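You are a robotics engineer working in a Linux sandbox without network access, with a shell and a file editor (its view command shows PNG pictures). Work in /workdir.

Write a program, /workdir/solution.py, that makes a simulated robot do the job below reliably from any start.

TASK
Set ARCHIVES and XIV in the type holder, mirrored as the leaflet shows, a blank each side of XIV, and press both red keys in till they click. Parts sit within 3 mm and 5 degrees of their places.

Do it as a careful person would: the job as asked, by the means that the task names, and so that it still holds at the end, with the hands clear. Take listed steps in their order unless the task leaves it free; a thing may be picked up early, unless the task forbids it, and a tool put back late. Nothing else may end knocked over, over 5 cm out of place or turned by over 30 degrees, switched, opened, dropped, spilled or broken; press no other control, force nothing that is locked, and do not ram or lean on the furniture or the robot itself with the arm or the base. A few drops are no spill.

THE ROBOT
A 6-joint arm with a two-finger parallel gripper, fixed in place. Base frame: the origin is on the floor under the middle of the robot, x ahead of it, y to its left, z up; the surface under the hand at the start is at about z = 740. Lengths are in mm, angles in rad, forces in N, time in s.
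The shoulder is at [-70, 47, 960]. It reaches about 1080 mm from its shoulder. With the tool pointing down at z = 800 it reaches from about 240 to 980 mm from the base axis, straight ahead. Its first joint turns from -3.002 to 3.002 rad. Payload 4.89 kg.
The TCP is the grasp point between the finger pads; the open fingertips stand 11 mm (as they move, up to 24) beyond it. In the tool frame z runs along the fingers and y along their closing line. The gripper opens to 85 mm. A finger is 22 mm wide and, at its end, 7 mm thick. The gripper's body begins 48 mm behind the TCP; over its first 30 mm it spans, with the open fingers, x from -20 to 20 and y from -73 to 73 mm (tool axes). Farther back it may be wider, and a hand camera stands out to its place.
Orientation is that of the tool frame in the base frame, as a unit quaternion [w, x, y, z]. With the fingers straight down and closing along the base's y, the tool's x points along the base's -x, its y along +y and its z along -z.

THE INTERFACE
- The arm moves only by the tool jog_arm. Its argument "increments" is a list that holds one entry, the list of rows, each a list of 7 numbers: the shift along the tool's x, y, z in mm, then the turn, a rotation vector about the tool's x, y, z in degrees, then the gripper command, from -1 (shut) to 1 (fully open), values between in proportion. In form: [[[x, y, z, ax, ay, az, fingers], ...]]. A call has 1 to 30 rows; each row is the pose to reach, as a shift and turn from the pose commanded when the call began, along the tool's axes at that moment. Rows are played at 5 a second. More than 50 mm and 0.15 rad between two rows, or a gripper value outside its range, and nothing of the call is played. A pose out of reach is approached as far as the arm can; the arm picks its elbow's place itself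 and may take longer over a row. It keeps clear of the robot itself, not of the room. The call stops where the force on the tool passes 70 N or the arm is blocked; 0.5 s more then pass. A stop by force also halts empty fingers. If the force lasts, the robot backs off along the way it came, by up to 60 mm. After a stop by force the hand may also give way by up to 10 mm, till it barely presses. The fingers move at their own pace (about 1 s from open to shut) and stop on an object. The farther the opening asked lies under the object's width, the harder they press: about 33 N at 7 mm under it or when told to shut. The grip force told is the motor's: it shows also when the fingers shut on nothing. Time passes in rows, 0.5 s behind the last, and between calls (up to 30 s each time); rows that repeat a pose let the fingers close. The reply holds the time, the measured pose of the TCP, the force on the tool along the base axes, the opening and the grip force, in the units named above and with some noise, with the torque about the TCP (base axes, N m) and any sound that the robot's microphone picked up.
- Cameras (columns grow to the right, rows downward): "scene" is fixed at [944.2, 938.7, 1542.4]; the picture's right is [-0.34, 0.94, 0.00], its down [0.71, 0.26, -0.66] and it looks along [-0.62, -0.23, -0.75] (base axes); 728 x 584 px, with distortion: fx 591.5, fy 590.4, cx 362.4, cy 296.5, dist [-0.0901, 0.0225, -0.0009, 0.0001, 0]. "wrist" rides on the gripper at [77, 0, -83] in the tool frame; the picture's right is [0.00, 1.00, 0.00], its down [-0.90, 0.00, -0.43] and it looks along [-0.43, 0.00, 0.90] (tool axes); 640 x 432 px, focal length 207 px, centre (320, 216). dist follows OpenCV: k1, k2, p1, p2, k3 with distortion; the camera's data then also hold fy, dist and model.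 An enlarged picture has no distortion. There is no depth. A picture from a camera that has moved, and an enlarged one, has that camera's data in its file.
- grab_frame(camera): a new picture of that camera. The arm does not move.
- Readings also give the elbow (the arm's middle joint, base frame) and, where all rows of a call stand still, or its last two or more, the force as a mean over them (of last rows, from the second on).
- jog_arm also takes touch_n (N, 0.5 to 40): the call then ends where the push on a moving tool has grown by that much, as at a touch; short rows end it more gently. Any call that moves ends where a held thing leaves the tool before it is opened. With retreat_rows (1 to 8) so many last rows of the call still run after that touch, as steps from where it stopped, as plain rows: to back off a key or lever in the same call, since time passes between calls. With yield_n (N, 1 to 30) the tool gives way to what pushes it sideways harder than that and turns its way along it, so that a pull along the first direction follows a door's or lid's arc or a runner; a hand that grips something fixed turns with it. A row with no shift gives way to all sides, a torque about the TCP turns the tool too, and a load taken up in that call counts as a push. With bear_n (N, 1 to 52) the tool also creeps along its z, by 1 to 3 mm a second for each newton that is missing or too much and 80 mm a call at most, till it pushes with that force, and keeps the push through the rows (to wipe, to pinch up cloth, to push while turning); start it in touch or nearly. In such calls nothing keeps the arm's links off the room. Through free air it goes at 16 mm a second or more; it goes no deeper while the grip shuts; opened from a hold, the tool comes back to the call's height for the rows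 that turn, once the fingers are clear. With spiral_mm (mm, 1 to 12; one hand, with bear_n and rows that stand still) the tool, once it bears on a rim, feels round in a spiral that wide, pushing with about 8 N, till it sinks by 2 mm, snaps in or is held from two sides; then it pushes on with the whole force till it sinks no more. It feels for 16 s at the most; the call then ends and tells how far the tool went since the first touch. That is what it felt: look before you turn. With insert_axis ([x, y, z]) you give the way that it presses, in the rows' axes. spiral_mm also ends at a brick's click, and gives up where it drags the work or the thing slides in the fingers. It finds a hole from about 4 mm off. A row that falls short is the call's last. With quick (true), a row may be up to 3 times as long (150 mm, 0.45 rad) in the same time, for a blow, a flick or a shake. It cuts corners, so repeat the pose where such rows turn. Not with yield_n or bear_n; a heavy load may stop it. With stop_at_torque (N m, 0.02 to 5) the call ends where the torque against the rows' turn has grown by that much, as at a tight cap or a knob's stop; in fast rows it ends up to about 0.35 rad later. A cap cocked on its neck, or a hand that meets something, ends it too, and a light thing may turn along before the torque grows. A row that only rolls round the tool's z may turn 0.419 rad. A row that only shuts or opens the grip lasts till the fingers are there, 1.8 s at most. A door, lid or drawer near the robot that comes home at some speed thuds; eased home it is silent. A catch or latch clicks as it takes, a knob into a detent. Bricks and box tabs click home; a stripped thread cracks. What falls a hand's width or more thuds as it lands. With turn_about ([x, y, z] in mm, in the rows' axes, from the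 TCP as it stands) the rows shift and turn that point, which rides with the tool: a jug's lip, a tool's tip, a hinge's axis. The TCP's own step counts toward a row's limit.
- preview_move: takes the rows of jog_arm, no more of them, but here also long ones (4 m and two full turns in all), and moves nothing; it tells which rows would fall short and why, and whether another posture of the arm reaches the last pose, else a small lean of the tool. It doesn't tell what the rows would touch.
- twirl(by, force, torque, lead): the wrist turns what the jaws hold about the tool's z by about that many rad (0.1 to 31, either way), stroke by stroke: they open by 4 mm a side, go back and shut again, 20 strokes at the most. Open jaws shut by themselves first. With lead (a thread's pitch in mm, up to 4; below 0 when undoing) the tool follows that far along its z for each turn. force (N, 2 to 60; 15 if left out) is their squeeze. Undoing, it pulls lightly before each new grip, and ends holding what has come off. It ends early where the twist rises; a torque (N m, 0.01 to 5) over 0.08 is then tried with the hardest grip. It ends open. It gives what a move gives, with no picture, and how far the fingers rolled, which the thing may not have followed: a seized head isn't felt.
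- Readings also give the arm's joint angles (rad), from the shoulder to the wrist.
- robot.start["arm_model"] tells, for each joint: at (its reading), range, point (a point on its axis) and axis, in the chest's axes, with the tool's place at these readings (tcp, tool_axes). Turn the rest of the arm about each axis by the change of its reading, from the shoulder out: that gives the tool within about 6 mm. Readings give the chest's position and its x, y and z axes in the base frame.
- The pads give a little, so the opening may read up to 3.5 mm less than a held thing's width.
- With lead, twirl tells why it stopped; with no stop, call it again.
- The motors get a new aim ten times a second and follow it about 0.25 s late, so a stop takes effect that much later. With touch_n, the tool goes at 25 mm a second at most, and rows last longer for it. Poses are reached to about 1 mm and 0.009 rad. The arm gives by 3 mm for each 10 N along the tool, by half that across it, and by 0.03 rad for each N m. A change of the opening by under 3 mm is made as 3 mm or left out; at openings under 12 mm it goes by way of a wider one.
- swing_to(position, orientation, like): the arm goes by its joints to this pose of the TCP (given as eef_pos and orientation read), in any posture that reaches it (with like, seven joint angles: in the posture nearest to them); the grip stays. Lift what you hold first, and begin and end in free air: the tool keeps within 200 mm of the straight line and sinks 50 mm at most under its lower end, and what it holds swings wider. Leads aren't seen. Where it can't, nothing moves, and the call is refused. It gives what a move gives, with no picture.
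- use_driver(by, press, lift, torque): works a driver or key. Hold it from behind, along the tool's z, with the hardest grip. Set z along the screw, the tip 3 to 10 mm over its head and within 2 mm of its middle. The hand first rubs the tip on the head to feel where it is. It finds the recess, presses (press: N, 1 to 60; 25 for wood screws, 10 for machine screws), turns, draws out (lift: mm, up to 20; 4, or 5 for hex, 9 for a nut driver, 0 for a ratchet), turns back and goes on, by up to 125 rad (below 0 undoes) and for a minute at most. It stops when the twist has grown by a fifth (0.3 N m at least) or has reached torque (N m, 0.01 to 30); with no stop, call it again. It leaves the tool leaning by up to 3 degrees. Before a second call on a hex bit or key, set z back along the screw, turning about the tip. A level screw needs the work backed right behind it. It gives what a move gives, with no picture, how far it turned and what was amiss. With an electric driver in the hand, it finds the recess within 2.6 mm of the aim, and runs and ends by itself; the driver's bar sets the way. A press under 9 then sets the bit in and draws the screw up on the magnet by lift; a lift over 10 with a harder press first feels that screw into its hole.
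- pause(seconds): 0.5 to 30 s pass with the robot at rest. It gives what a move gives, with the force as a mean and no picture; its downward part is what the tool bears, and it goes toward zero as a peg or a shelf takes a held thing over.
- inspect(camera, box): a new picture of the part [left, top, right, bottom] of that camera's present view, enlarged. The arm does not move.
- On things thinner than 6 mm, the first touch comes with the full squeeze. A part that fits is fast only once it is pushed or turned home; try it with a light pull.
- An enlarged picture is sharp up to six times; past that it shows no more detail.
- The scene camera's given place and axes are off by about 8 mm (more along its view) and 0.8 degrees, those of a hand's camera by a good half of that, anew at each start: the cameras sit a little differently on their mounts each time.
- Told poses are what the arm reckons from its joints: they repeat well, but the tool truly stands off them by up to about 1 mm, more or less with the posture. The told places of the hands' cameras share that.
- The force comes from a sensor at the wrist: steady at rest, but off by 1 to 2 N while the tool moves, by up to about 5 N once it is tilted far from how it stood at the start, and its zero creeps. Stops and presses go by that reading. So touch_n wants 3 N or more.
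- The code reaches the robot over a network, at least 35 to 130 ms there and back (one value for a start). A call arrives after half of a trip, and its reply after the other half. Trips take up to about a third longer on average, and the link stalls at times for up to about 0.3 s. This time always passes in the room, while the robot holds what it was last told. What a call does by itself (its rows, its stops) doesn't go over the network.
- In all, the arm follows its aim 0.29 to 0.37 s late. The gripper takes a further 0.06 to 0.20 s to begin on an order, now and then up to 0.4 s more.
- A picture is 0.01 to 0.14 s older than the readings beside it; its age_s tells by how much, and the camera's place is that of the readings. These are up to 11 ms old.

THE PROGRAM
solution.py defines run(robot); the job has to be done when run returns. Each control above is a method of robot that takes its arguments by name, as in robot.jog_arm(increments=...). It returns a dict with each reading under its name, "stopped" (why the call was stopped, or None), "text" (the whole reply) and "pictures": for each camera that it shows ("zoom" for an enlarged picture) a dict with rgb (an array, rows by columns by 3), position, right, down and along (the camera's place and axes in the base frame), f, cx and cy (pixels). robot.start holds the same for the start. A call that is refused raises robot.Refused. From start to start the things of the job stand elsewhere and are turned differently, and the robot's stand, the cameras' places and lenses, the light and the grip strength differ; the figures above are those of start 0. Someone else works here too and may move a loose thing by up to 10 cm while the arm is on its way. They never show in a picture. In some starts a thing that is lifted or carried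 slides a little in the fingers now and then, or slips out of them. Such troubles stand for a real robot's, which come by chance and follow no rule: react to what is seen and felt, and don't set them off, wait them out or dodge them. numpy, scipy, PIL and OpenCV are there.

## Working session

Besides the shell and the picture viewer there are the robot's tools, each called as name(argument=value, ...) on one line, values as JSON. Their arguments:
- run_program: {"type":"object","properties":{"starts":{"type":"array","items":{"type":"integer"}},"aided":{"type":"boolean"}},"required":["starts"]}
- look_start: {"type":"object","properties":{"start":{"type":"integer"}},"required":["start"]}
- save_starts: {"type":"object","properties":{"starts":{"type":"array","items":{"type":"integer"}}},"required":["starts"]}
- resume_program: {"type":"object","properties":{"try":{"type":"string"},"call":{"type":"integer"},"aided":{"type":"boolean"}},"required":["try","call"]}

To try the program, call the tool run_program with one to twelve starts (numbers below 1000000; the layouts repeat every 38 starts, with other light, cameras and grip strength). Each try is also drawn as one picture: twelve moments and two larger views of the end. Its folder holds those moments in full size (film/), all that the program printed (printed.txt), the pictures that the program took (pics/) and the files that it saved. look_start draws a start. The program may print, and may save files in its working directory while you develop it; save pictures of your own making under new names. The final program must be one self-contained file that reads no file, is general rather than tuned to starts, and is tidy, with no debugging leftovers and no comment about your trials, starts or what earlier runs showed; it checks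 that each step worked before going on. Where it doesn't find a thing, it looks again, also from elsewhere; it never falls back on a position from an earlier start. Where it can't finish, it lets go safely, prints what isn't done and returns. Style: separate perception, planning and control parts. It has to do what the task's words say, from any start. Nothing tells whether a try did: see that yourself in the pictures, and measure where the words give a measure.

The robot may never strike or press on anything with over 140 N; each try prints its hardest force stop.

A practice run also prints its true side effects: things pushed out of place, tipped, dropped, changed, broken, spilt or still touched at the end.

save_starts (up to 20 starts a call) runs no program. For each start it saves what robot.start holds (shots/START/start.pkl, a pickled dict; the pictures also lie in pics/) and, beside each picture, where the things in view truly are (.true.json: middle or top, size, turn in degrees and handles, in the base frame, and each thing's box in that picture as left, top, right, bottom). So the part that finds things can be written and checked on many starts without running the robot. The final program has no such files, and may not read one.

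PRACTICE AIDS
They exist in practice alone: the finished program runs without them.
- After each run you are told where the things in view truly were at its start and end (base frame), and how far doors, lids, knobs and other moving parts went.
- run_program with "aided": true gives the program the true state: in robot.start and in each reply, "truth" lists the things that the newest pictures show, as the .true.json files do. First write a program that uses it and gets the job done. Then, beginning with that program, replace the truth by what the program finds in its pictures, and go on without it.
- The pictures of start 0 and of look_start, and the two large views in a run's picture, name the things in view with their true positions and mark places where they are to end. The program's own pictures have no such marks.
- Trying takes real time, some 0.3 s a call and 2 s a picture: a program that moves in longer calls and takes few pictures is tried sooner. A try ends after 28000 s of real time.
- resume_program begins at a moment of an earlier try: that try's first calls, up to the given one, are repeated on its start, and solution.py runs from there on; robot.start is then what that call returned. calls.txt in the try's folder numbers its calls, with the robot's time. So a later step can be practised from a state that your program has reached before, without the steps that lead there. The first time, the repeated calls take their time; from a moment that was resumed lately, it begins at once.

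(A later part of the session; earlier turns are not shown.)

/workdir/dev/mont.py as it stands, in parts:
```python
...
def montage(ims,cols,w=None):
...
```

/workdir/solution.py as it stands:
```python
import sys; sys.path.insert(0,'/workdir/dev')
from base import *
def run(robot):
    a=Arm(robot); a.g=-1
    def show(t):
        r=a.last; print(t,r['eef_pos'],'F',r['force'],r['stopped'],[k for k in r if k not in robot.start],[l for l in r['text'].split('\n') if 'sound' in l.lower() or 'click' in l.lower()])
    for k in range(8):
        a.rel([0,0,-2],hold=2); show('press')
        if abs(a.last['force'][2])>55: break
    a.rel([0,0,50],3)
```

```bash
cd /workdir; cat dev/src/a_model.py; cat dev/src/b_view.py
```

```text
"""Set ARCHIVES and XIV in the type holder, mirrored, and lock both lines with the red keys.

Parts of this file: models of the things, geometry, perception, planning, control, and the job.
Lengths are in mm and angles in rad; a pose is a 4x4 matrix, in the base frame unless named.
"""
import itertools
from dataclasses import dataclass, field
from functools import lru_cache

import cv2
import numpy as np
from scipy import ndimage, optimize
from scipy.spatial.transform import Rotation

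# =================================================================================================
# Models of the things
# =================================================================================================

TABLE_Z = 740.0

# The holder's frame lies in the middle of its top: x runs from the red seats along the channels,
# y points to the side marked HEAD.
HOLDER_SIZE = np.array([208.0, 106.8, 18.0])
CHANNEL_Y = (24.5, -24.5)
CHANNEL_LENGTH, CHANNEL_WIDTH, CHANNEL_DEPTH = 179.4, 26.6, 10.0
SEAT_LENGTH = 16.0

TRAY_SIZE = np.array([232.0, 182.0, 10.0])
TRAY_RIM, TRAY_FLOOR = 7.0, 5.0

# The leaflet's sheet and its darker patches: left, top, right, bottom, grey level.
LEAFLET_SIZE, LEAFLET_SLOPE = (420.0, 300.0), np.radians(60)
LEAFLET_PRINT = [(12, 7, 188, 26, .55), (14, 81, 138, 141, .55), (150, 83, 273, 142, .8),
                 (168, 79, 264, 98, .4), (285, 80, 407, 140, .8), (334, 102, 368, 120, .4),
                 (59, 213, 144, 293, .8), (70, 204, 84, 269, .3), (151, 200, 274, 260, .55),
                 (160, 204, 266, 221, .35), (287, 203, 409, 266, .52), (295, 213, 401, 228, .35),
                 (283, 163, 409, 176, .6)]

# A part's frame lies in its middle and is the holder's when the part is set: x along the line,
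# y to the head of the glyph, z up. O and T are spare letters that stay where they are.
LETTER_WIDTH = dict(A=23.2, R=23.7, C=19.7, H=24.6, I=12.1, V=22.6, E=20.2, S=15.8, X=22.9,
                    O=22.1, T=21.3)
SIZE = {letter: np.array([width, 25.3, 23.0]) for letter, width in LETTER_WIDTH.items()}
SIZE.update(blank=np.array([52.2, 25.3, 19.5]), key=np.array([15.0, 25.0, 28.0]))
RELIEF = 2.0
KEY_NOSE_LENGTH, KEY_NOSE_WIDTH = 7.0, 10.0
SAME_BOTH_WAYS = ("I", "blank", "key")

# Each line from the closed end of its channel to the red seat, as the leaflet shows.
LINES = (("A", "R", "C", "H", "I", "V", "E", "S", "key"), ("blank", "X", "I", "V", "blank", "key"))

@GLYPHS@

# The hand, in the tool frame.
PAD_WIDTH, PAD_THICKNESS, PAD_LENGTH, FULL_GAP = 22.0, 7.5, 37.0, 85.0
CAMERA_PLACE = (77.0, 0.0, -83.0)
CAMERA_PITCH = np.radians(25.45)


def fingertip_z(gap):
    """How far the fingertips stand beyond the TCP; the fingers swing on 57.5 mm links."""
    return np.sqrt(57.5 ** 2 - (gap / 2 - 5.7) ** 2) - 33.0


def glyph_outlines(letter):
    """The glyph's outlines in mm, each running with the raised face on its left."""
    return [np.array([pair.split(",") for pair in outline.split()], float) / 10
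            for outline in GLYPHS[letter].split("|")]


# =================================================================================================
# Geometry
# =================================================================================================

UP = np.array([0.0, 0.0, 1.0])


def pose_of(position=(0, 0, 0), rotation=None):
    pose = np.eye(4)
    pose[:3, 3] = position
    if rotation is not None:
        pose[:3, :3] = rotation
    return pose


def rotation_by(vector):
    return Rotation.from_rotvec(vector).as_matrix()


def level_pose(position, yaw):
    return pose_of(position, rotation_by(yaw * UP))


def yaw_of(pose):
    return np.arctan2(pose[1, 0], pose[0, 0])


def inverse(pose):
    return np.linalg.inv(pose)


def apply(pose, points):
    return np.asarray(points, float) @ pose[:3, :3].T + pose[:3, 3]


def shifted(pose, shift):
    """The pose (or stack of poses) moved by a shift along the base axes."""
    moved = pose.copy()
    moved[..., :3, 3] += shift
    return moved


def nudged(pose, twist):
    """The pose shifted by twist[:3] and turned about its own origin by twist[3:]."""
    return pose_of(pose[:3, 3] + twist[:3], rotation_by(twist[3:]) @ pose[:3, :3])


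def offset(pose, other):
    """Distance and angle between two poses."""
    turn = Rotation.from_matrix(pose[:3, :3].T @ other[:3, :3])
    return np.linalg.norm(pose[:3, 3] - other[:3, 3]), turn.magnitude()


def unit(vectors):
    return vectors / np.maximum(np.linalg.norm(vectors, axis=-1, keepdims=True), 1e-9)


def grid(half_x, half_y, step):
    """Points of the plane z = 0 round the origin, as an array of rows (y) by columns (x)."""
    xs, ys = (np.arange(-round(half / step), round(half / step) + 1) * step
              for half in (half_x, half_y))
    x, y = np.meshgrid(xs, ys)
    return np.stack([x, y, np.zeros_like(x)], axis=-1)


def in_rectangle(points, half_x, half_y):
    return (abs(points[..., 0]) <= half_x) & (abs(points[..., 1]) <= half_y)


@dataclass
class Box:
    pose: np.ndarray
    half: np.ndarray

    def corners(self):
        return apply(self.pose, list(itertools.product(*[(-h, h) for h in self.half])))

    def local(self, points):
        return (points - self.pose[:3, 3]) @ self.pose[:3, :3]

    def distance(self, points):
        """Distance of points from the box; negative inside."""
        excess = abs(self.local(points)) - self.half
        return np.linalg.norm(np.maximum(excess, 0), axis=-1) + np.minimum(excess.max(axis=-1), 0)

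    def hides(self, eye, points):
        """Whether the box lies between the eye and each point."""
        start = self.local(eye)
        ray = self.local(points) - start
        ray[abs(ray) < 1e-9] = 1e-9
        one, other = (-self.half - start) / ray, (self.half - start) / ray
        enter, leave = np.minimum(one, other).max(axis=-1), np.maximum(one, other).min(axis=-1)
        return (enter < leave) & (enter < 1) & (leave > 0)

    def grown(self, margin):
        return Box(self.pose, self.half + margin)


def box_between(pose, low, high):
    """The box with these opposite corners in the frame of the pose."""
    low, high = np.array(low, float), np.array(high, float)
    return Box(pose @ pose_of((low + high) / 2), abs(high - low) / 2)


@dataclass(eq=False)
class Part:
    """A letter, blank or key where it was last seen."""
    kind: str
    pose: np.ndarray
    score: float = 0.0

    @property
    def position(self):
        return self.pose[:3, 3]

    def box(self):
        return Box(self.pose, SIZE[self.kind] / 2)


def half_height(kind, rotation):
    """Height of a part's middle over its lowest corner."""
    return abs(rotation[2, :3]) @ SIZE[kind] / 2


def holder_boxes(holder):
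    """The holder's floor and walls."""
    x, y, height = HOLDER_SIZE / [2, 2, 1]
    end, (head, foot), side = CHANNEL_LENGTH / 2, CHANNEL_Y, CHANNEL_WIDTH / 2
    spans = [(-x, head + side, x, y), (-x, foot + side, x, head - side), (-x, -y, x, foot - side),
             (-x, -y, -end, y), (end, -y, x, y)]
    return ([box_between(holder, (-x, -y, -height), (x, y, -CHANNEL_DEPTH))]
            + [box_between(holder, (x0, y0, -height), (x1, y1, 0)) for x0, y0, x1, y1 in spans])


def tray_boxes(tray):
    """A tray's floor and rims; its frame lies in the middle of its underside."""
    x, y, height = TRAY_SIZE / [2, 2, 1]
    spans = [(-x, -y, x, TRAY_RIM - y), (-x, y - TRAY_RIM, x, y),
             (-x, -y, TRAY_RIM - x, y), (x - TRAY_RIM, -y, x, y)]
    return ([box_between(tray, (-x, -y, 0), (x, y, TRAY_FLOOR))]
            + [box_between(tray, (x0, y0, 0), (x1, y1, height)) for x0, y0, x1, y1 in spans])


def sheet_pose(leaflet):
    """The frame of the leaflet's sheet, from that of the middle of its lower edge."""
    return leaflet @ pose_of(rotation=rotation_by([LEAFLET_SLOPE, 0, 0]))


def leaflet_boxes(leaflet):
    """The leaflet's sheet, and the space under it that its stand takes."""
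    width, height = LEAFLET_SIZE
    return [box_between(sheet_pose(leaflet), (-width / 2, 0, -6), (width / 2, height + 4, 0)),
            box_between(leaflet, (-width / 2, 80, 0), (width / 2, 230, 120))]


def place_in_line(line, index):
    """Where a part belongs in the holder's frame; the line's play is shared out evenly."""
    kinds = LINES[line]
    widths = [SIZE[kind][0] for kind in kinds]
    play = (CHANNEL_LENGTH - sum(widths)) / (len(kinds) + 1)
    x = CHANNEL_LENGTH / 2 - sum(widths[:index]) - widths[index] / 2 - play * (index + 1)
    return pose_of((x, CHANNEL_Y[line], SIZE[kinds[index]][2] / 2 - CHANNEL_DEPTH))


# =================================================================================================
# Perception: pictures and edge fitting
# =================================================================================================

class View:
    """A picture with its camera's pose, its colour maps and what of the hand stands in it."""

    def __init__(self, picture, camera=None, hand=()):
        axes = np.column_stack([picture["right"], picture["down"], picture["along"]])
        told = pose_of(picture["position"], Rotation.from_matrix(axes).as_matrix())
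        self.camera = told if camera is None else camera
        self.hand = list(hand)
        self.focal = np.array([picture["f"], picture.get("fy", picture["f"])], float)
        self.centre = np.array([picture["cx"], picture["cy"]], float) - 0.5
        self.radial = np.array(picture.get("dist", np.zeros(5)), float)[:2]
        rgb = cv2.GaussianBlur(np.asarray(picture["rgb"], np.float32), (0, 0), 0.7)
        self.size = np.array(rgb.shape[1::-1])
        self.lab = cv2.cvtColor(rgb / 255, cv2.COLOR_RGB2Lab) * np.float32([1, 1.5, 1.5])
        red, green, blue = np.log(rgb + 8).transpose(2, 0, 1)
        # Ratios of the colours hardly change in a shadow. Warmth grows from steel over felt to
        # wood; tint is high on brass and low on red.
        self.light = np.ascontiguousarray(green)
        self.warmth = red - blue
        self.tint = 2 * green - red - blue

    @property
    def eye(self):
        return self.camera[:3, 3]

    def project(self, points):
        local = (points - self.eye) @ self.camera[:3, :3]
        depth = local[..., 2:]
        flat = np.where(depth > 1, local[..., :2] / np.maximum(depth, 1), 1e3)
        if self.radial.any():
            square = np.minimum((flat ** 2).sum(axis=-1, keepdims=True), 1.5)
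            flat = flat * (1 + self.radial[0] * square + self.radial[1] * square ** 2)
        return flat * self.focal + self.centre

    def pixels_per_mm(self, point):
        return self.focal[0] / max((point - self.eye) @ self.camera[:3, 2], 1)

    def shows(self, points, blockers=(), border=2):
        """Whether each point lies in the picture and is hidden by neither hand nor blockers."""
        pixels = self.project(points)
        shown = ((pixels >= border) & (pixels <= self.size - 1 - border)).all(axis=-1)
        for box in itertools.chain(self.hand, blockers):
            shown &= ~box.hides(self.eye, points)
        return shown

    def sample(self, image, points):
        """The values of one of the maps at a 2-D array of points."""
        return sample_pixels(image, self.project(points))


def sample_pixels(image, pixels):
    pixels = np.clip(pixels, -1e4, 1e4).astype(np.float32)
    return cv2.remap(image, pixels, None, cv2.INTER_LINEAR, borderMode=cv2.BORDER_REPLICATE)


def hand_boxes(tool, gap):
    """Boxes round the fingers and the gripper's body."""
    tip, inner = fingertip_z(gap), gap / 2
    boxes = [box_between(tool, (-24, -75, -48), (24, 75, -110))]
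    for side in (-1, 1):
        boxes += [box_between(tool, (-12, side * (inner + .6), tip + .8),
                              (12, side * (inner + 9), tip - 20)),
                  box_between(tool, (-12, side * (inner + .6), tip - 10),
                              (12, side * (inner + 17), tip - 40)),
                  box_between(tool, (-21, side * (inner - 2), tip - 34),
                              (21, side * max(inner + 40, 66), -60))]
    return boxes


@dataclass
class Edges:
    """Points on a model's edges, with the edge's direction and the normals of its two faces."""
    points: np.ndarray
    along: np.ndarray
    faces: np.ndarray
    glyph: np.ndarray


def edges_from(segments, spacing):
    """Edges from segments (start, end, normal of one face, of the other, belongs to a glyph)."""
    rows = []
    for start, end, one, other, glyph in segments:
        start, end = np.array(start, float), np.array(end, float)
        length = np.linalg.norm(end - start)
        count = int(round(length / spacing - (0 if glyph else 0.5)))
        rows += [(start + (end - start) * (i + 0.5) / count, (end - start) / length,
                  (one, other), glyph) for i in range(count)]
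    return Edges(*(np.array(column) for column in zip(*rows)))


def flat_outline(corners, z, glyph=False):
    """Segments round a level polygon that is seen from above."""
    return [((*a, z), (*b, z), UP, UP, glyph) for a, b in zip(corners, np.roll(corners, -1, 0))]


def rectangle(half_x, half_y, y=0.0):
    return np.array([(-half_x, -half_y), (half_x, -half_y), (half_x, half_y),
                     (-half_x, half_y)]) + (0, y)


def body_profile(kind):
    """The x-z outline of a part's body, anticlockwise; the body is this drawn out along y."""
    x, _, z = SIZE[kind] / 2
    if kind == "key":
        nose, shoulder = KEY_NOSE_WIDTH / 2, KEY_NOSE_LENGTH - z
        return np.array([(-nose, -z), (nose, -z), (x, shoulder), (x, z), (-x, z), (-x, shoulder)])
    top = z - RELIEF if kind in GLYPHS else z
    return np.array([(-x, -z), (x, -z), (x, top), (-x, top)])


def body_corners(kind):
    return np.array([(x, side * SIZE[kind][1] / 2, z)
                     for x, z in body_profile(kind) for side in (-1, 1)])


@lru_cache(None)
def part_edges(kind):
    profile, y = body_profile(kind), SIZE[kind][1] / 2
    following = np.roll(profile, -1, 0)
    normals = unit(np.array([(dz, 0, -dx) for dx, dz in following - profile]))
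    segments = []
    for i, ((x0, z0), (x1, z1)) in enumerate(zip(profile, following)):
        segments.append(((x0, -y, z0), (x0, y, z0), normals[i - 1], normals[i], False))
        segments += [((x0, side * y, z0), (x1, side * y, z1), normals[i], (0, side, 0), False)
                     for side in (-1, 1)]
    if kind in GLYPHS:
        for outline in glyph_outlines(kind):
            segments += flat_outline(outline, SIZE[kind][2] / 2, glyph=True)
    return edges_from(segments, 1.6)


@lru_cache(None)
def holder_edges():
    bevel = 0.4
    segments = flat_outline(rectangle(*HOLDER_SIZE[:2] / 2 - bevel / 2), 0)
    for y in CHANNEL_Y:
        segments += flat_outline(
            rectangle(CHANNEL_LENGTH / 2 + bevel, CHANNEL_WIDTH / 2 + bevel, y), 0)
    return edges_from(segments, 3.0)


@lru_cache(None)
def tray_edges():
    return edges_from(flat_outline(rectangle(*TRAY_SIZE[:2] / 2 - TRAY_RIM), TRAY_FLOOR + 1), 6.0)


@dataclass
class Matches:
    """Where one view shows a model's edge points: pixel, normal there, and the edge's contrast."""
    view: View
    index: np.ndarray
    pixels: np.ndarray
    normals: np.ndarray
    contrast: np.ndarray
    scale: float

    def misses(self, edges, pose):
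        """Distances in mm from the model's edge points to the edges found."""
        projected = self.view.project(apply(pose, edges.points[self.index]))
        return ((projected - self.pixels) * self.normals).sum(axis=1) / self.scale

    def weights(self):
        return np.clip(self.contrast / 2.5, 0, 1) ** 2


def match_edges(edges, pose, view, reach, blockers=()):
    """Look across each visible edge point, up to `reach` mm, for the strongest change of colour."""
    points = apply(pose, edges.points)
    facing = np.einsum("nfk,nk->nf", edges.faces @ pose[:3, :3].T, unit(view.eye - points))
    grazing = (facing.min(axis=1) > 0) & (facing.min(axis=1) < 0.2)
    index = np.flatnonzero((facing.max(axis=1) > 0.05) & ~grazing & view.shows(points, blockers, 4))
    if len(index) < 4:
        return None
    points = points[index]
    scale = view.pixels_per_mm(points.mean(axis=0))
    pixels = view.project(points)
    along = unit(view.project(points + edges.along[index] @ pose[:3, :3].T) - pixels)
    normals = np.column_stack([-along[:, 1], along[:, 0]])
    span = max(reach * scale, 2.0)
    steps = np.arange(-np.ceil(2 * span) - 3, np.ceil(2 * span) + 4) / 2
    across = pixels[:, None] + steps[:, None] * normals[:, None]
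    profile = sum(sample_pixels(view.lab, across + k * along[:, None]) for k in (-1.5, 0, 1.5)) / 3
    slope = 2 * ndimage.gaussian_filter1d(profile, 1.6, axis=1, order=1, mode="nearest")
    strength = np.linalg.norm(slope, axis=2)
    glyph = edges.glyph[index]
    strength[glyph] *= slope[glyph, :, 0] < 0
    best = (strength * np.exp(-0.5 * (steps / span) ** 2))[:, 2:-2].argmax(axis=1) + 2
    before, peak, after = (strength[np.arange(len(index)), best + k] for k in (-1, 0, 1))
    fine = np.clip((after - before) / np.maximum(2 * (2 * peak - before - after), 1e-6), -1.5, 1.5)
    found = pixels + (steps[best] + fine / 2)[:, None] * normals
    return Matches(view, index, found, normals, peak, scale)


def freedoms(shifts, turns=(), axes=np.eye(3)):
    """Twists that a fit may use, from (axis number, spread) pairs; turns in degrees."""
    return np.array([np.r_[axes[:, axis] * spread, 0, 0, 0] for axis, spread in shifts]
                    + [np.r_[0, 0, 0, axes[:, axis] * np.radians(spread)] for axis, spread in turns])


FLAT = freedoms([(0, 20), (1, 20)], [(2, 20)])
LEVEL = freedoms([(0, 20), (1, 20), (2, 4)], [(2, 20)])
FREE = freedoms([(0, 20), (1, 20), (2, 10)], [(0, 15), (1, 15), (2, 20)])


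def fit_pose(edges, pose, views, free, reaches, blockers=()):
    """Move a model along the twists `free` till its edges lie on those of the views.

    Gives the pose and the share of the visible edge points that found an edge in their place.
    """
    amounts, matches = np.zeros(len(free)), []

    def misses(trial):
        moved = nudged(pose, trial @ free)
        return np.concatenate([match.misses(edges, moved) for match in matches])

    for reach in reaches:
        current = nudged(pose, amounts @ free)
        matches = [match for view in views
                   if (match := match_edges(edges, current, view, reach, blockers))]
        if not matches:
            return pose, 0.0
        contrast = np.concatenate([match.weights() for match in matches])
        blur = np.concatenate([np.full(len(match.index), 1 / match.scale) for match in matches])
        tolerance = np.maximum(reach / 3, 0.6 * blur)
        miss = misses(amounts)
        jacobian = np.column_stack([(misses(amounts + 0.01 * step) - miss) / 0.01
                                    for step in np.eye(len(free))])
        change = np.zeros(len(free))
        for _ in range(6):
            left = miss + jacobian @ change
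            weight = contrast / (1 + (left / tolerance) ** 2) ** 2 / (2 * tolerance) ** 2
            change = -np.linalg.solve(jacobian.T * weight @ jacobian + np.eye(len(free)),
                                      jacobian.T @ (weight * miss) + amounts)
        amounts = amounts + change
    hit = abs(misses(amounts)) < np.maximum(0.45, blur)
    return nudged(pose, amounts @ free), float(np.mean(hit * np.minimum(4 * contrast, 1)))


def calibrate_mount(mount, holder, shots):
    """Fit the hand camera's mount and the holder's pose to (view, tool pose) pairs."""
    edges = holder_edges()
    spread = np.r_[np.full(3, 6.0), np.radians([1, 1, 1]), 30, 30, 1.0, np.radians(20)]

    def unpack(amounts):
        values = amounts * spread
        fitted = nudged(mount, values[:6])
        for view, tool in shots:
            view.camera = tool @ fitted
        return fitted, nudged(holder, np.r_[values[6:9], 0, 0, values[9]])

    def misses(amounts):
        pose = unpack(amounts)[1]
        return np.concatenate([match.misses(edges, pose) * match.weights() for match in matches]
                              + [amounts * 0.3])

    # The fit starts from the edges that each view shows by itself, whatever the mount's error.
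    amounts = np.zeros(len(spread))
    starts = [fit_pose(edges, holder, [view], FREE, (10, 7, 5, 3, 2, 1.5))[0] for view, _ in shots]
    for reach in (1.5, 1.5, 1.0, 0.8):
        matches = [match for (view, _), start in zip(shots, starts)
                   if (match := match_edges(edges, start, view, reach))]
        amounts = optimize.least_squares(misses, amounts, loss="soft_l1", f_scale=0.2).x
        starts = [unpack(amounts)[1]] * len(shots)
    return (*unpack(amounts), float(np.median(abs(misses(amounts)))))
```

```bash
cd /workdir; cat dev/src/c_scene.py; cat dev/base.py; cat dev/t_scene.py; cat dev/build.py; cat dev/mont.py
```

```text
# =================================================================================================
# Perception: holder, trays, leaflet and clutter
# =================================================================================================

def rotated_search(layers, patterns, half, step, yaws):
    """Best response over the yaws at each cell of some maps, and the yaw that gives it.

    `patterns` gives, for points in the sought thing's frame, one filter for each layer.
    """
    cells = grid(half, half, step)
    responses = np.array([
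        sum(cv2.filter2D(layer, -1, kernel.astype(np.float32), borderType=cv2.BORDER_REPLICATE)
            for layer, kernel in zip(layers, patterns(cells @ rotation_by(yaw * UP))))
        for yaw in yaws])
    return responses.max(axis=0), yaws[responses.argmax(axis=0)]


def contrast_filter(plus, minus):
    return plus / plus.sum() - minus / minus.sum()


def top_view(view, centre, half, step):
    """Level cells round a point with the view's warmth and tint there, and which it shows."""
    cells = grid(half, half, step) + centre
    blur = max(0.4 * step * view.pixels_per_mm(np.asarray(centre)), 0.3)
    warmth, tint = (view.sample(cv2.GaussianBlur(layer, (0, 0), blur), cells)
                    for layer in (view.warmth, view.tint))
    return cells, warmth, tint, view.shows(cells)


def holder_patterns(points):
    x, y = HOLDER_SIZE[:2] / 2
    in_line = abs(abs(points[..., 1]) - CHANNEL_Y[0])
    channels = (in_line < CHANNEL_WIDTH / 2 + 3) & (abs(points[..., 0]) < CHANNEL_LENGTH / 2 + 3)
    frame = in_rectangle(points, x - 1, y - 1) & ~channels
    around = in_rectangle(points, x + 16, y + 16) & ~in_rectangle(points, x + 2, y + 2)
    seats = (in_line < 12) & (abs(points[..., 0] + (CHANNEL_LENGTH - SEAT_LENGTH) / 2) < 9)
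    near_seats = (in_line < 24) & (abs(points[..., 0]) < x) & ~seats
    return contrast_filter(around, frame), 0.7 * contrast_filter(seats, near_seats)


def find_holder(view, centre, half):
    """The pose of the steel frame with two red seats in the square round a point, or None."""
    step = 3.0
    cells, warmth, tint, shown = top_view(view, (*centre[:2], TABLE_Z + HOLDER_SIZE[2]), half, step)
    if shown.sum() < 2000:
        return None
    wood = np.percentile(warmth[shown], 60)
    layers = (np.where(shown, np.clip(warmth / wood, 0, 1), 0.6).astype(np.float32),
              np.where(shown, np.clip(-tint / 0.5, 0, 1), 0).astype(np.float32))
    response, yaw = rotated_search(layers, holder_patterns, 140, step,
                                   np.radians(np.arange(0, 360, 4)))
    best = np.unravel_index(response.argmax(), response.shape)
    return level_pose(cells[best], yaw[best]) if response[best] > 0.6 else None


def tray_patterns(points):
    x, y = TRAY_SIZE[:2] / 2 - TRAY_RIM
    inside = in_rectangle(points, x - 2, y - 2) & ~in_rectangle(points, x - 22, y - 22)
    around = in_rectangle(points, x + 18, y + 18) & ~in_rectangle(points, x + 2, y + 2)
    return [contrast_filter(around, inside)]


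def find_trays(view, centre, half, blockers):
    """Poses of the felt-lined trays in the square round a point."""
    step = 4.0
    cells, warmth, _, shown = top_view(view, (*centre[:2], TABLE_Z + TRAY_FLOOR), half, step)
    shown &= view.shows(cells, blockers)
    if shown.sum() < 2000:
        return []
    wood = np.percentile(warmth[shown], 60)
    layer = np.where(shown, np.clip(warmth / wood, 0.3, 0.9), 0.75).astype(np.float32)
    response, yaw = rotated_search([layer], tray_patterns, 170, step,
                                   np.radians(np.arange(0, 180, 3)))
    trays = []
    while response.max() > 0.24 and len(trays) < 3:
        best = np.unravel_index(response.argmax(), response.shape)
        trays.append(level_pose(cells[best] - TRAY_FLOOR * UP, yaw[best]))
        response[np.linalg.norm(cells - cells[best], axis=-1) < TRAY_SIZE[1]] = 0
    return trays


def leaflet_pattern(step):
    """Points on the leaflet's sheet, in the frame of its lower edge, and their grey levels."""
    width, height = (int(side) for side in LEAFLET_SIZE)
    sheet = np.ones((height, width), np.float32)
    for left, top, right, bottom, grey in LEAFLET_PRINT:
        sheet[top:bottom, left:right] = grey
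    sheet = cv2.GaussianBlur(np.log(sheet), (0, 0), step / 3)
    rows, columns = np.mgrid[step // 2 + 2:height - 2:step, step // 2 + 2:width - 2:step]
    points = np.stack([columns - width / 2, height - rows, 0 * rows], axis=-1).reshape(-1, 3)
    return apply(sheet_pose(np.eye(4)), points), sheet[rows, columns].ravel()


def correlation(values, pattern, weights):
    """Weighted correlation of each row of values with a pattern."""
    total = np.maximum(weights.sum(axis=-1, keepdims=True), 1e-6)
    values, pattern = (array - (array * weights).sum(axis=-1, keepdims=True) / total
                       for array in (values, pattern))
    power = (weights * values ** 2).sum(axis=-1) * (weights * pattern ** 2).sum(axis=-1)
    return (weights * values * pattern).sum(axis=-1) / np.sqrt(power + 1e-6)


def fit_leaflet(view, leaflet):
    """Refine the leaflet's pose by its print; gives the pose and how well the print agrees."""
    place = np.r_[leaflet[:2, 3], 200 * yaw_of(leaflet)]

    def pose_at(values):
        return level_pose((*values[:2], leaflet[2, 3]), values[2] / 200)

    def disagreement(values):
        seen = view.sample(light, apply(pose_at(values), points)[None])[0]
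        return -correlation(seen, grey, shown)

    for step in (16, 6):
        points, grey = leaflet_pattern(step)
        world = apply(pose_at(place), points)
        shown = view.shows(world).astype(float)
        if shown.mean() < 0.4:
            return leaflet, 0.0
        scale = view.pixels_per_mm(world.mean(axis=0))
        light = cv2.GaussianBlur(view.light, (0, 0), max(scale * step / 4, 0.3))
        simplex = place + np.vstack([np.zeros(3), step * np.eye(3)])
        result = optimize.minimize(disagreement, place, method="Nelder-Mead",
                                   options=dict(initial_simplex=simplex, xatol=0.2, fatol=1e-3))
        place = result.x
    return pose_at(place), -result.fun


def find_leaflet(view, centre, half):
    """The leaflet's pose in the square round a point, or None."""
    points, grey = leaflet_pattern(28)
    places = (grid(half, half, 18) + (*centre[:2], TABLE_Z)).reshape(-1, 3)
    light = cv2.GaussianBlur(view.light, (0, 0), max(8 * view.pixels_per_mm(centre), 0.5))
    candidates = []
    for yaw in np.radians(np.arange(0, 360, 7.5)):
        turn = rotation_by(yaw * UP)
        pixels = view.project(places[:, None] + points @ turn.T)
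        shown = ((pixels > 0) & (pixels < view.size)).all(axis=-1)
        facing = unit(view.eye - places) @ turn @ sheet_pose(np.eye(4))[:3, 2] > 0.1
        score = correlation(sample_pixels(light, pixels), grey, shown) * shown.mean(axis=1) * facing
        candidates.append((score.max(), level_pose(places[score.argmax()], yaw)))
    candidates.sort(key=lambda candidate: -candidate[0])
    pose, score = max((fit_leaflet(view, pose) for _, pose in candidates[:6]),
                      key=lambda fit: fit[1])
    return pose if score > 0.6 else None


def find_hampers(view, centre, half, blockers):
    """Boxes round the heaps of yellow cloth, with room for the hamper that holds them."""
    step, cloth_z, hamper_height = 4.0, TABLE_Z + 60, 100.0
    cells, _, tint, shown = top_view(view, (*centre[:2], cloth_z), half, step)
    yellow = ((tint > 0.65) & shown & view.shows(cells, blockers)).astype(np.uint8)
    yellow = cv2.morphologyEx(yellow, cv2.MORPH_OPEN, np.ones((12, 12), np.uint8))
    boxes = []
    for outline in cv2.findContours(yellow, cv2.RETR_EXTERNAL, cv2.CHAIN_APPROX_SIMPLE)[0]:
        middle, sides, angle = cv2.minAreaRect(outline)
        position = cells[0, 0] + (*(step * np.array(middle)), TABLE_Z + hamper_height / 2 - cloth_z)
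        boxes.append(Box(level_pose(position, np.radians(angle)),
                         np.r_[step * np.array(sides) / 2 + 25, hamper_height / 2]))
    return boxes
import numpy as np, pickle, time
from scipy.spatial.transform import Rotation as Rot
def quatR(q): return Rot.from_quat([q[1],q[2],q[3],q[0]]).as_matrix()
def down(yaw,lean=0.0):
    x=np.array([np.cos(yaw),np.sin(yaw),0]);z=np.array([0,0,-1.0]);R=np.c_[x,np.cross(z,x),z]
    return R@Rot.from_rotvec([0,lean,0]).as_matrix()
B=np.array([60,0,960.])
def wrap(a): return (a+np.pi)%(2*np.pi)-np.pi
def ik(p,R):
    z=R[:,2]; W=p-242*z-B; r=np.hypot(*W[:2]); q1=np.arctan2(W[1],W[0])-np.arcsin(134/r)
    er=np.array([np.cos(q1),np.sin(q1),0]); el=np.array([-er[1],er[0],0])
    a=np.cross(z,el); a/=np.linalg.norm(a)
    W1=W-100*a; u,v=W1@er,W1[2]; c=(u*u+v*v-425**2-392**2)/(2*425*392)
    if c>1: return None
    q4=np.arccos(c); q2=np.arctan2(u,v)-np.arctan2(392*np.sin(q4),425+392*c)
    q7=np.arctan2(-R[:,0]@np.cross(z,a),-R[:,0]@a)
    return np.array([q1,q2,q4,q2+q4+np.arctan2(a[2],a@er),np.arccos(z@el),q7])
class Arm:
    def __init__(s,robot):
        s.r=robot; s.last=robot.start; s.g=1.0; s.log=[]
    @property
    def p(s): return np.array(s.last['eef_pos'])
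    @property
    def R(s): return quatR(s.last['orientation'])
    def rows(s,poses,hold=0,**kw):
        p,R=s.p,s.R
        rows=[[*(R.T@(q-p)),*np.degrees(Rot.from_matrix(R.T@Q).as_rotvec()),s.g] for q,Q in poses]
        rows+=[rows[-1]]*hold
        s.last=s.r.jog_arm(increments=[[[float(x) for x in row] for row in rows]],**kw); return s.last
    def rel(s,d,n=1,**kw):
        return s.rows([(s.p+np.array(d,float)*k/n,s.R) for k in range(1,n+1)],**kw)
    def go(s,p,R=None,gap=None,step=40,hold=0,**kw):
        R=s.R if R is None else R; p=np.array(p,float); s.tp,s.tR=p,R
        if gap is not None: s.g=gap/42.5-1
        q=ik(p,R); assert q is not None and abs(q[5])<3.0,(p,q)
        p0,R0=s.p,s.R; q0=ik(p0,R0)
        roll=q[5]-q0[5]-(q[0]-q0[0])
        w=Rot.from_matrix(R@Rot.from_rotvec([0,0,-roll]).as_matrix()@R0.T).as_rotvec()
        n=max(1,int(np.ceil(max(np.linalg.norm(p-p0)/step,(abs(roll)+np.linalg.norm(w))/0.13))))
        P=[(p0+(p-p0)*k/n,Rot.from_rotvec(w*k/n).as_matrix()@R0@Rot.from_rotvec([0,0,roll*k/n]).as_matrix()) for k in range(1,n+1)]
        for i in range(0,n,22):
            r=s.rows(P[i:i+22],hold=hold if i+22>=n else 0,**kw)
            if r['stopped']: break
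        return r
    def err(s): return (s.p-s.tp).round(2).tolist(), np.degrees(Rot.from_matrix(s.R@s.tR.T).as_rotvec()).round(2).tolist()
    def rec(s,tag,p): s.log.append(dict(tag=tag,pic=p,read={k:v for k,v in s.last.items() if k!='pictures'})); return p
    def zoom(s,box,tag='',camera='wrist'):
        r=s.r.inspect(camera=camera,box=[int(round(b)) for b in box]); s.truth=r.get('truth'); return s.rec(tag,r['pictures']['zoom'])
    def frame(s,tag='',camera='wrist'):
        r=s.r.grab_frame(camera=camera); s.truth=r.get('truth'); return s.rec(tag,r['pictures'][camera])
    def look(s,P,half,tag=''):
        c=s.p+s.R@[77,0,-83]; q=s.R.T@(np.array(P)-c)
        x=q[1]; y=q@[-.903,0,-.43]; z=q@[-.43,0,.903]
        u,v=320+207*x/z,216+207*y/z; h=max(half*207/z,30)
        return s.zoom([max(0,u-h*1.48),max(0,v-h),min(640,u+h*1.48),min(432,v+h)],tag)
    def save(s): pickle.dump(s.log,open('log.pkl','wb'))
if __name__=='__main__':
    print(ik(np.array([371.4,723.4,887.3]),quatR([-0.002,0.859,0.512,0])),[0.993, 0.799, 1.103, 1.902, 1.567, 3.058])
    print(ik(np.array([102,508,1029.6]),quatR([0,0,1,0.001])))
import sys,pickle,json,os,time; sys.path.insert(0,'/workdir/dev')
from lib import *
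from mont import montage
out=[]
for s in sorted(int(x) for x in os.listdir('shots')):
    if not os.path.exists(f'shots/{s}/start.pkl'): continue
    d=pickle.load(open(f'shots/{s}/start.pkl','rb')); T=json.load(open(f'shots/{s}/pics/000_scene.true.json'))['things']
    h=[t for t in T if 'holder' in t['name']][0]
    t0=time.time(); v=View(d['pictures']['scene']); c=v.eye+v.camera[:3,2]*(740-v.eye[2])/v.camera[2,2]
    H=find_holder(v,c,600); t1=time.time()
    if H is None: print(s,'no holder'); continue
    Lf=find_leaflet(v,H[:3,3],520); t2=time.time()
    bl=(leaflet_boxes(Lf) if Lf is not None else [])+[Box(H,HOLDER_SIZE/2+4)]
    Tr=find_trays(v,H[:3,3],620,bl); Hm=find_hampers(v,H[:3,3],800,bl)
    print(s,(H[:2,3]-h['centre'][:2]).round(),round((np.degrees(yaw_of(H))-h['yaw']+180)%360-180),'leaf',None if Lf is None else (Lf[:2,3].round().tolist(),round(np.degrees(yaw_of(Lf))),round(float(fit_leaflet(v,Lf)[1]),2)),'trays',[(*t[:2,3].astype(int).tolist(),round(np.degrees(yaw_of(t)))) for t in Tr],'hamp',[(*b.pose[:2,3].astype(int).tolist(),*b.half[:2].astype(int).tolist()) for b in Hm],'%.1f %.1f %.1f'%(t1-t0,t2-t1,time.time()-t2))
import glob,sys
def source(extra=()):
    s=''.join(open(f).read() for f in sorted(glob.glob('/workdir/dev/src/[a-y]_*.py')))
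    return s.replace('@GLYPHS@\n',open('/workdir/dev/glyph_block.txt').read())
if __name__=='__main__':
    s=source(); open('/workdir/dev/lib.py','w').write(s)
    if len(sys.argv)>1:
        extra=''.join(open(f).read() for f in sys.argv[1:] if f!='final')
        open('/workdir/solution.py','w').write(s+extra)
import sys,cv2,numpy as np
def montage(ims,cols,w=None):
    if w: ims=[cv2.resize(i,(w,int(i.shape[0]*w/i.shape[1])),interpolation=cv2.INTER_AREA) for i in ims]
    h=max(i.shape[0] for i in ims); ww=max(i.shape[1] for i in ims)
    rows=(len(ims)+cols-1)//cols
    o=np.zeros((rows*h,cols*ww,3),np.uint8)
    for k,i in enumerate(ims):
        if i.ndim==2: i=cv2.cvtColor(i,cv2.COLOR_GRAY2BGR)
        o[k//cols*h:k//cols*h+i.shape[0],k%cols*ww:k%cols*ww+i.shape[1]]=i
    return o
if __name__=='__main__':
    cv2.imwrite(sys.argv[1],montage([cv2.imread(f) for f in sys.argv[4:]],int(sys.argv[2]),int(sys.argv[3])))
```

View /workdir/start0/pics/000_scene.png

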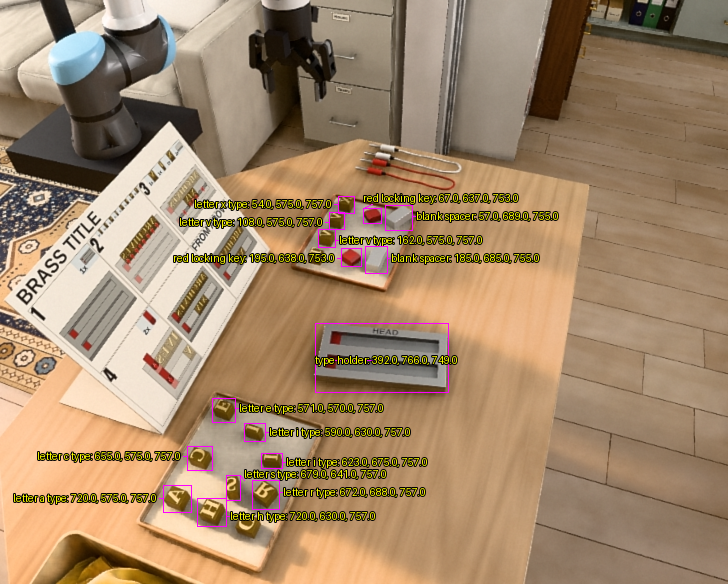

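```bash
cd /workdir; python3 -c "
import json
T=json.load(open('shots/0/pics/000_scene.true.json'))
print(T.keys())
for t in T['things']: print(t)
"; cat dev/glyph_block.txt | head -c 1500; python3 -c "
import pickle
for r in ('007','008'):
    L=pickle.load(open(f'/workdir/runs/{r}_start0/log.pkl','rb'))
    print([(i,e['tag']) for i,e in enumerate(L)])
print(L[0]['read'].keys(), L[0]['pic'].keys())
"
```

```text
dict_keys(['time_s', 'things'])
{'name': 'type holder', 'centre': [392.0, 766.0, 749.0], 'size': [208.0, 107.0, 18.0], 'yaw': 103.0, 'tilt': 0, 'foot_top_z': [740.0, 758.0], 'box': [315, 323, 448, 392]}
{'name': 'letter a type', 'centre': [720.0, 575.0, 757.0], 'size': [23.0, 25.0, 23.0], 'yaw': 180.0, 'tilt': 0, 'foot_top_z': [745.0, 768.0], 'box': [163, 485, 191, 512]}
{'name': 'letter r type', 'centre': [672.0, 688.0, 757.0], 'size': [24.0, 25.0, 23.0], 'yaw': -104.0, 'tilt': 0, 'foot_top_z': [745.0, 768.0], 'box': [252, 480, 279, 509]}
{'name': 'letter c type', 'centre': [655.0, 575.0, 757.0], 'size': [20.0, 25.0, 23.0], 'yaw': 180.0, 'tilt': 0, 'foot_top_z': [745.0, 768.0], 'box': [187, 446, 212, 470]}
{'name': 'letter h type', 'centre': [720.0, 630.0, 757.0], 'size': [25.0, 25.0, 23.0], 'yaw': 180.0, 'tilt': 0, 'foot_top_z': [745.0, 768.0], 'box': [197, 498, 226, 526]}
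{'name': 'letter i type', 'centre': [623.0, 675.0, 757.0], 'size': [12.0, 25.0, 23.0], 'yaw': 16.0, 'tilt': 0, 'foot_top_z': [745.0, 768.0], 'box': [261, 453, 282, 468]}
{'name': 'letter v type', 'centre': [162.0, 575.0, 757.0], 'size': [23.0, 25.0, 23.0], 'yaw': 180.0, 'tilt': 0, 'foot_top_z': [745.0, 768.0], 'box': [318, 229, 335, 247]}
{'name': 'letter e type', 'centre': [571.0, 570.0, 757.0], 'size': [20.0, 25.0, 23.0], 'yaw': -2.0, 'tilt': 0, 'foot_top_z': [745.0, 768.0], 'box': [212, 398, 235, 422]}
{'name': 'letter s type', 'centre': [679.0, 641.0, 757.0], 'size': [16.0, 25.0, 23.0], 'yaw': -62.0, 'tilt': 0, 'foot_top_z': [745.0, 768.0], 'box': [226, 475, 240, 500]}
{'name': 'blank spacer', 'centre': [185.0, 685.0, 755.0], 'size': [52.0, 25.0, 20.0], 'yaw': 180.0, 'tilt': 0, 'foot_top_z': [745.0, 764.0], 'box': [365, 246, 387, 273]}
{'name': 'letter x type', 'centre': [54.0, 575.0, 757.0], 'size': [23.0, 25.0, 23.0], 'yaw': 180.0, 'tilt': 0, 'foot_top_z': [745.0, 768.0], 'box': [338, 196, 354, 213]}
{'name': 'letter i type', 'centre': [590.0, 630.0, 757.0], 'size': [12.0, 25.0, 23.0], 'yaw': 180.0, 'tilt': 0, 'foot_top_z': [745.0, 768.0], 'box': [244, 423, 265, 441]}
{'name': 'letter v type', 'centre': [108.0, 575.0, 757.0], 'size': [23.0, 25.0, 23.0], 'yaw': 180.0, 'tilt': 0, 'foot_top_z': [745.0, 768.0], 'box': [329, 212, 344, 229]}
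{'name': 'blank spacer', 'centre': [57.0, 689.0, 755.0], 'size': [52.0, 25.0, 20.0], 'yaw': -26.0, 'tilt': 0, 'foot_top_z': [745.0, 764.0], 'box': [385, 205, 412, 230]}
{'name': 'red locking key', 'centre': [195.0, 638.0, 753.0], 'size': [15.0, 25.0, 28.0], 'yaw': 60.0, 'tilt': 90, 'foot_top_z': [745.0, 760.0], 'box': [341, 248, 361, 266]}
{'name': 'red locking key', 'centre': [67.0, 637.0, 753.0], 'size': [15.0, 25.0, 28.0], 'yaw': -57.0, 'tilt': 90, 'foot_top_z': [745.0, 760.0], 'box': [363, 208, 381, 223]}
# Outlines of the mirrored glyphs as seen from above, in tenths of a millimetre: "x,y x,y ...",
# with "|" before the outline of a hole.
GLYPHS = {
    "A": "-18,-95 -18,-85 -39,-81 -20,-32 50,-32 68,-81 45,-85 44,-94 58,-96 102,-95 102,-85 "
         "89,-81 86,-78 21,95 -20,96 -87,-80 -102,-86 -101,-96 | -13,-17 -16,-15 14,64 45,-15 "
         "44,-16",
    "R": "-42,-95 11,-15 33,-15 35,-16 35,-81 11,-86 11,-95 102,-95 101,-85 80,-81 79,78 81,81 "
         "102,84 104,86 104,95 -7,95 -37,89 -57,78 -66,67 -71,54 -72,36 -70,24 -64,10 -54,-1 "
         "-34,-12 -82,-79 -86,-83 -104,-86 -104,-95 | -4,2 -13,6 -22,16 -27,33 -27,51 -23,64 "
         "-14,74 2,79 34,78 33,1",
    "C": "-44,-93 -21,-95 3,-94 24,-90 39,-84 50,-77 66,-62 76,-45 82,-29 84,6 82,27 76,45 67,62 "
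         "57,73 40,85 22,92 3,95 -40,95 -81,86 -81,41 -70,41 -65,68 -44,78 -31,80 -14,80 2,77 "
         "15,70 27,56 35,37 39,11 39,-11 35,-36 27,-54 13,-70 -6,-79 -29,-80 -45,-78 -58,-73 "
         "-67,-66 -72,-37 -84,-36 -84,-83 -82,-84",
    "H": "-15,-96 -15,-85 -39,-80 -39,-7 -38,-5 16,-5 39,-6 39,-80 36,-82 15,-85 15,-96 108,-96 "
         "107,-85 86,-82 84,-80 84,78 87,82 108,85 109,94 107,96 15,95 15,85 39,80 39,12 37,10 "
         "-37,10 -39,12 -39,80 -15,85 -14,95 -108,95 -108,85 -84,80 -84,-80 -86,-82 -108,-85 "
         "-109,-95",
    "I": "29,-96 47,-94 46,-85 22,-80 22,80 46,85 47,94 45,96 -46,94 -46,85 -23,81 -22,71 "
         "-22,-80 -24,-82 -45,-84 -47,-86 -46,-95",
    "V": "9,-95 85,81 9[(0, 'holder'), (1, 'holder'), (2, 'holder'), (3, 'holder'), (4, 'holder'), (5, 'holder'), (6, 'holder'), (7, 'wide'), (8, 'holderclose'), (9, 'holderclose'), (10, 'holderclose'), (11, 'K'), (12, 'K2'), (13, 'B'), (14, 'X'), (15, 'V'), (16, 'V2'), (17, 'T'), (18, 'E'), (19, 'I'), (20, 'I2'), (21, 'C'), (22, 'S'), (23, 'R'), (24, 'A'), (25, 'H'), (26, 'O'), (27, 'wide'), (28, 'scene')]
[(0, 'leaf'), (1, 'hand'), (2, 'hover'), (3, 'grip'), (4, 'held'), (5, 'over'), (6, 'placed'), (7, 'khover'), (8, 'k30'), (9, 's'), (10, 's'), (11, 'k60'), (12, 'kup'), (13, 'kheld'), (14, 'kover'), (15, 'kin'), (16, 'kdone')]
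dict_keys(['stopped', 'text', 'time_s', 'eef_pos', 'orientation', 'force', 'wrist_torque', 'finger_gap', 'grasp_force', 'joint angles', 'elbow', "joints allow a turn about the tool's z of", 'chest position', 'chest axes', 'truth']) dict_keys(['position', 'right', 'down', 'along', 'f', 'cx', 'cy', 'age_s', 'rgb'])
```

```bash
cd /workdir; python3 -c "
import pickle,cv2,sys
sys.path.insert(0,'dev')
from mont import montage
L=pickle.load(open('runs/007_start0/log.pkl','rb'))
for i,e in enumerate(L): print(i,e['tag'],e['pic']['rgb'].shape,round(e['pic']['f']),[round(x) for x in e['read']['eef_pos']])
ims=[L[i]['pic']['rgb'][...,::-1] for i in (0,7,8,11,13,14,19,22,27)]
cv2.imwrite('dev/m.png',montage(ims,3,560))
"
```

```text
0 holder (432, 640, 3) 352 [442, 766, 888]
1 holder (432, 640, 3) 352 [400, 716, 888]
2 holder (432, 640, 3) 352 [407, 814, 888]
3 holder (432, 640, 3) 353 [347, 789, 888]
4 holder (432, 640, 3) 491 [400, 716, 978]
5 holder (432, 640, 3) 249 [406, 811, 858]
6 holder (432, 640, 3) 345 [399, 719, 858]
7 wide (432, 640, 3) 207 [399, 719, 858]
8 holderclose (432, 640, 3) 412 [425, 622, 798]
9 holderclose (432, 640, 3) 410 [409, 691, 798]
10 holderclose (432, 640, 3) 416 [394, 759, 798]
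11 K (432, 640, 3) 1489 [220, 565, 828]
12 K2 (432, 640, 3) 1487 [92, 564, 827]
13 B (432, 640, 3) 1487 [211, 612, 828]
14 X (432, 640, 3) 1487 [78, 502, 828]
15 V (432, 640, 3) 1489 [133, 503, 828]
16 V2 (432, 640, 3) 1489 [187, 502, 829]
17 T (432, 640, 3) 1487 [241, 503, 828]
18 E (432, 640, 3) 1487 [543, 498, 843]
19 I (432, 640, 3) 1487 [562, 559, 843]
20 I2 (432, 640, 3) 1487 [595, 603, 843]
21 C (432, 640, 3) 1487 [628, 503, 843]
22 S (432, 640, 3) 1487 [651, 569, 842]
23 R (432, 640, 3) 1487 [644, 616, 843]
24 A (432, 640, 3) 1487 [692, 503, 843]
25 H (432, 640, 3) 1487 [692, 559, 842]
26 O (432, 640, 3) 1487 [692, 613, 844]
27 wide (432, 640, 3) 207 [500, 620, 951]
28 scene (584, 728, 3) 592 [500, 620, 951]
```

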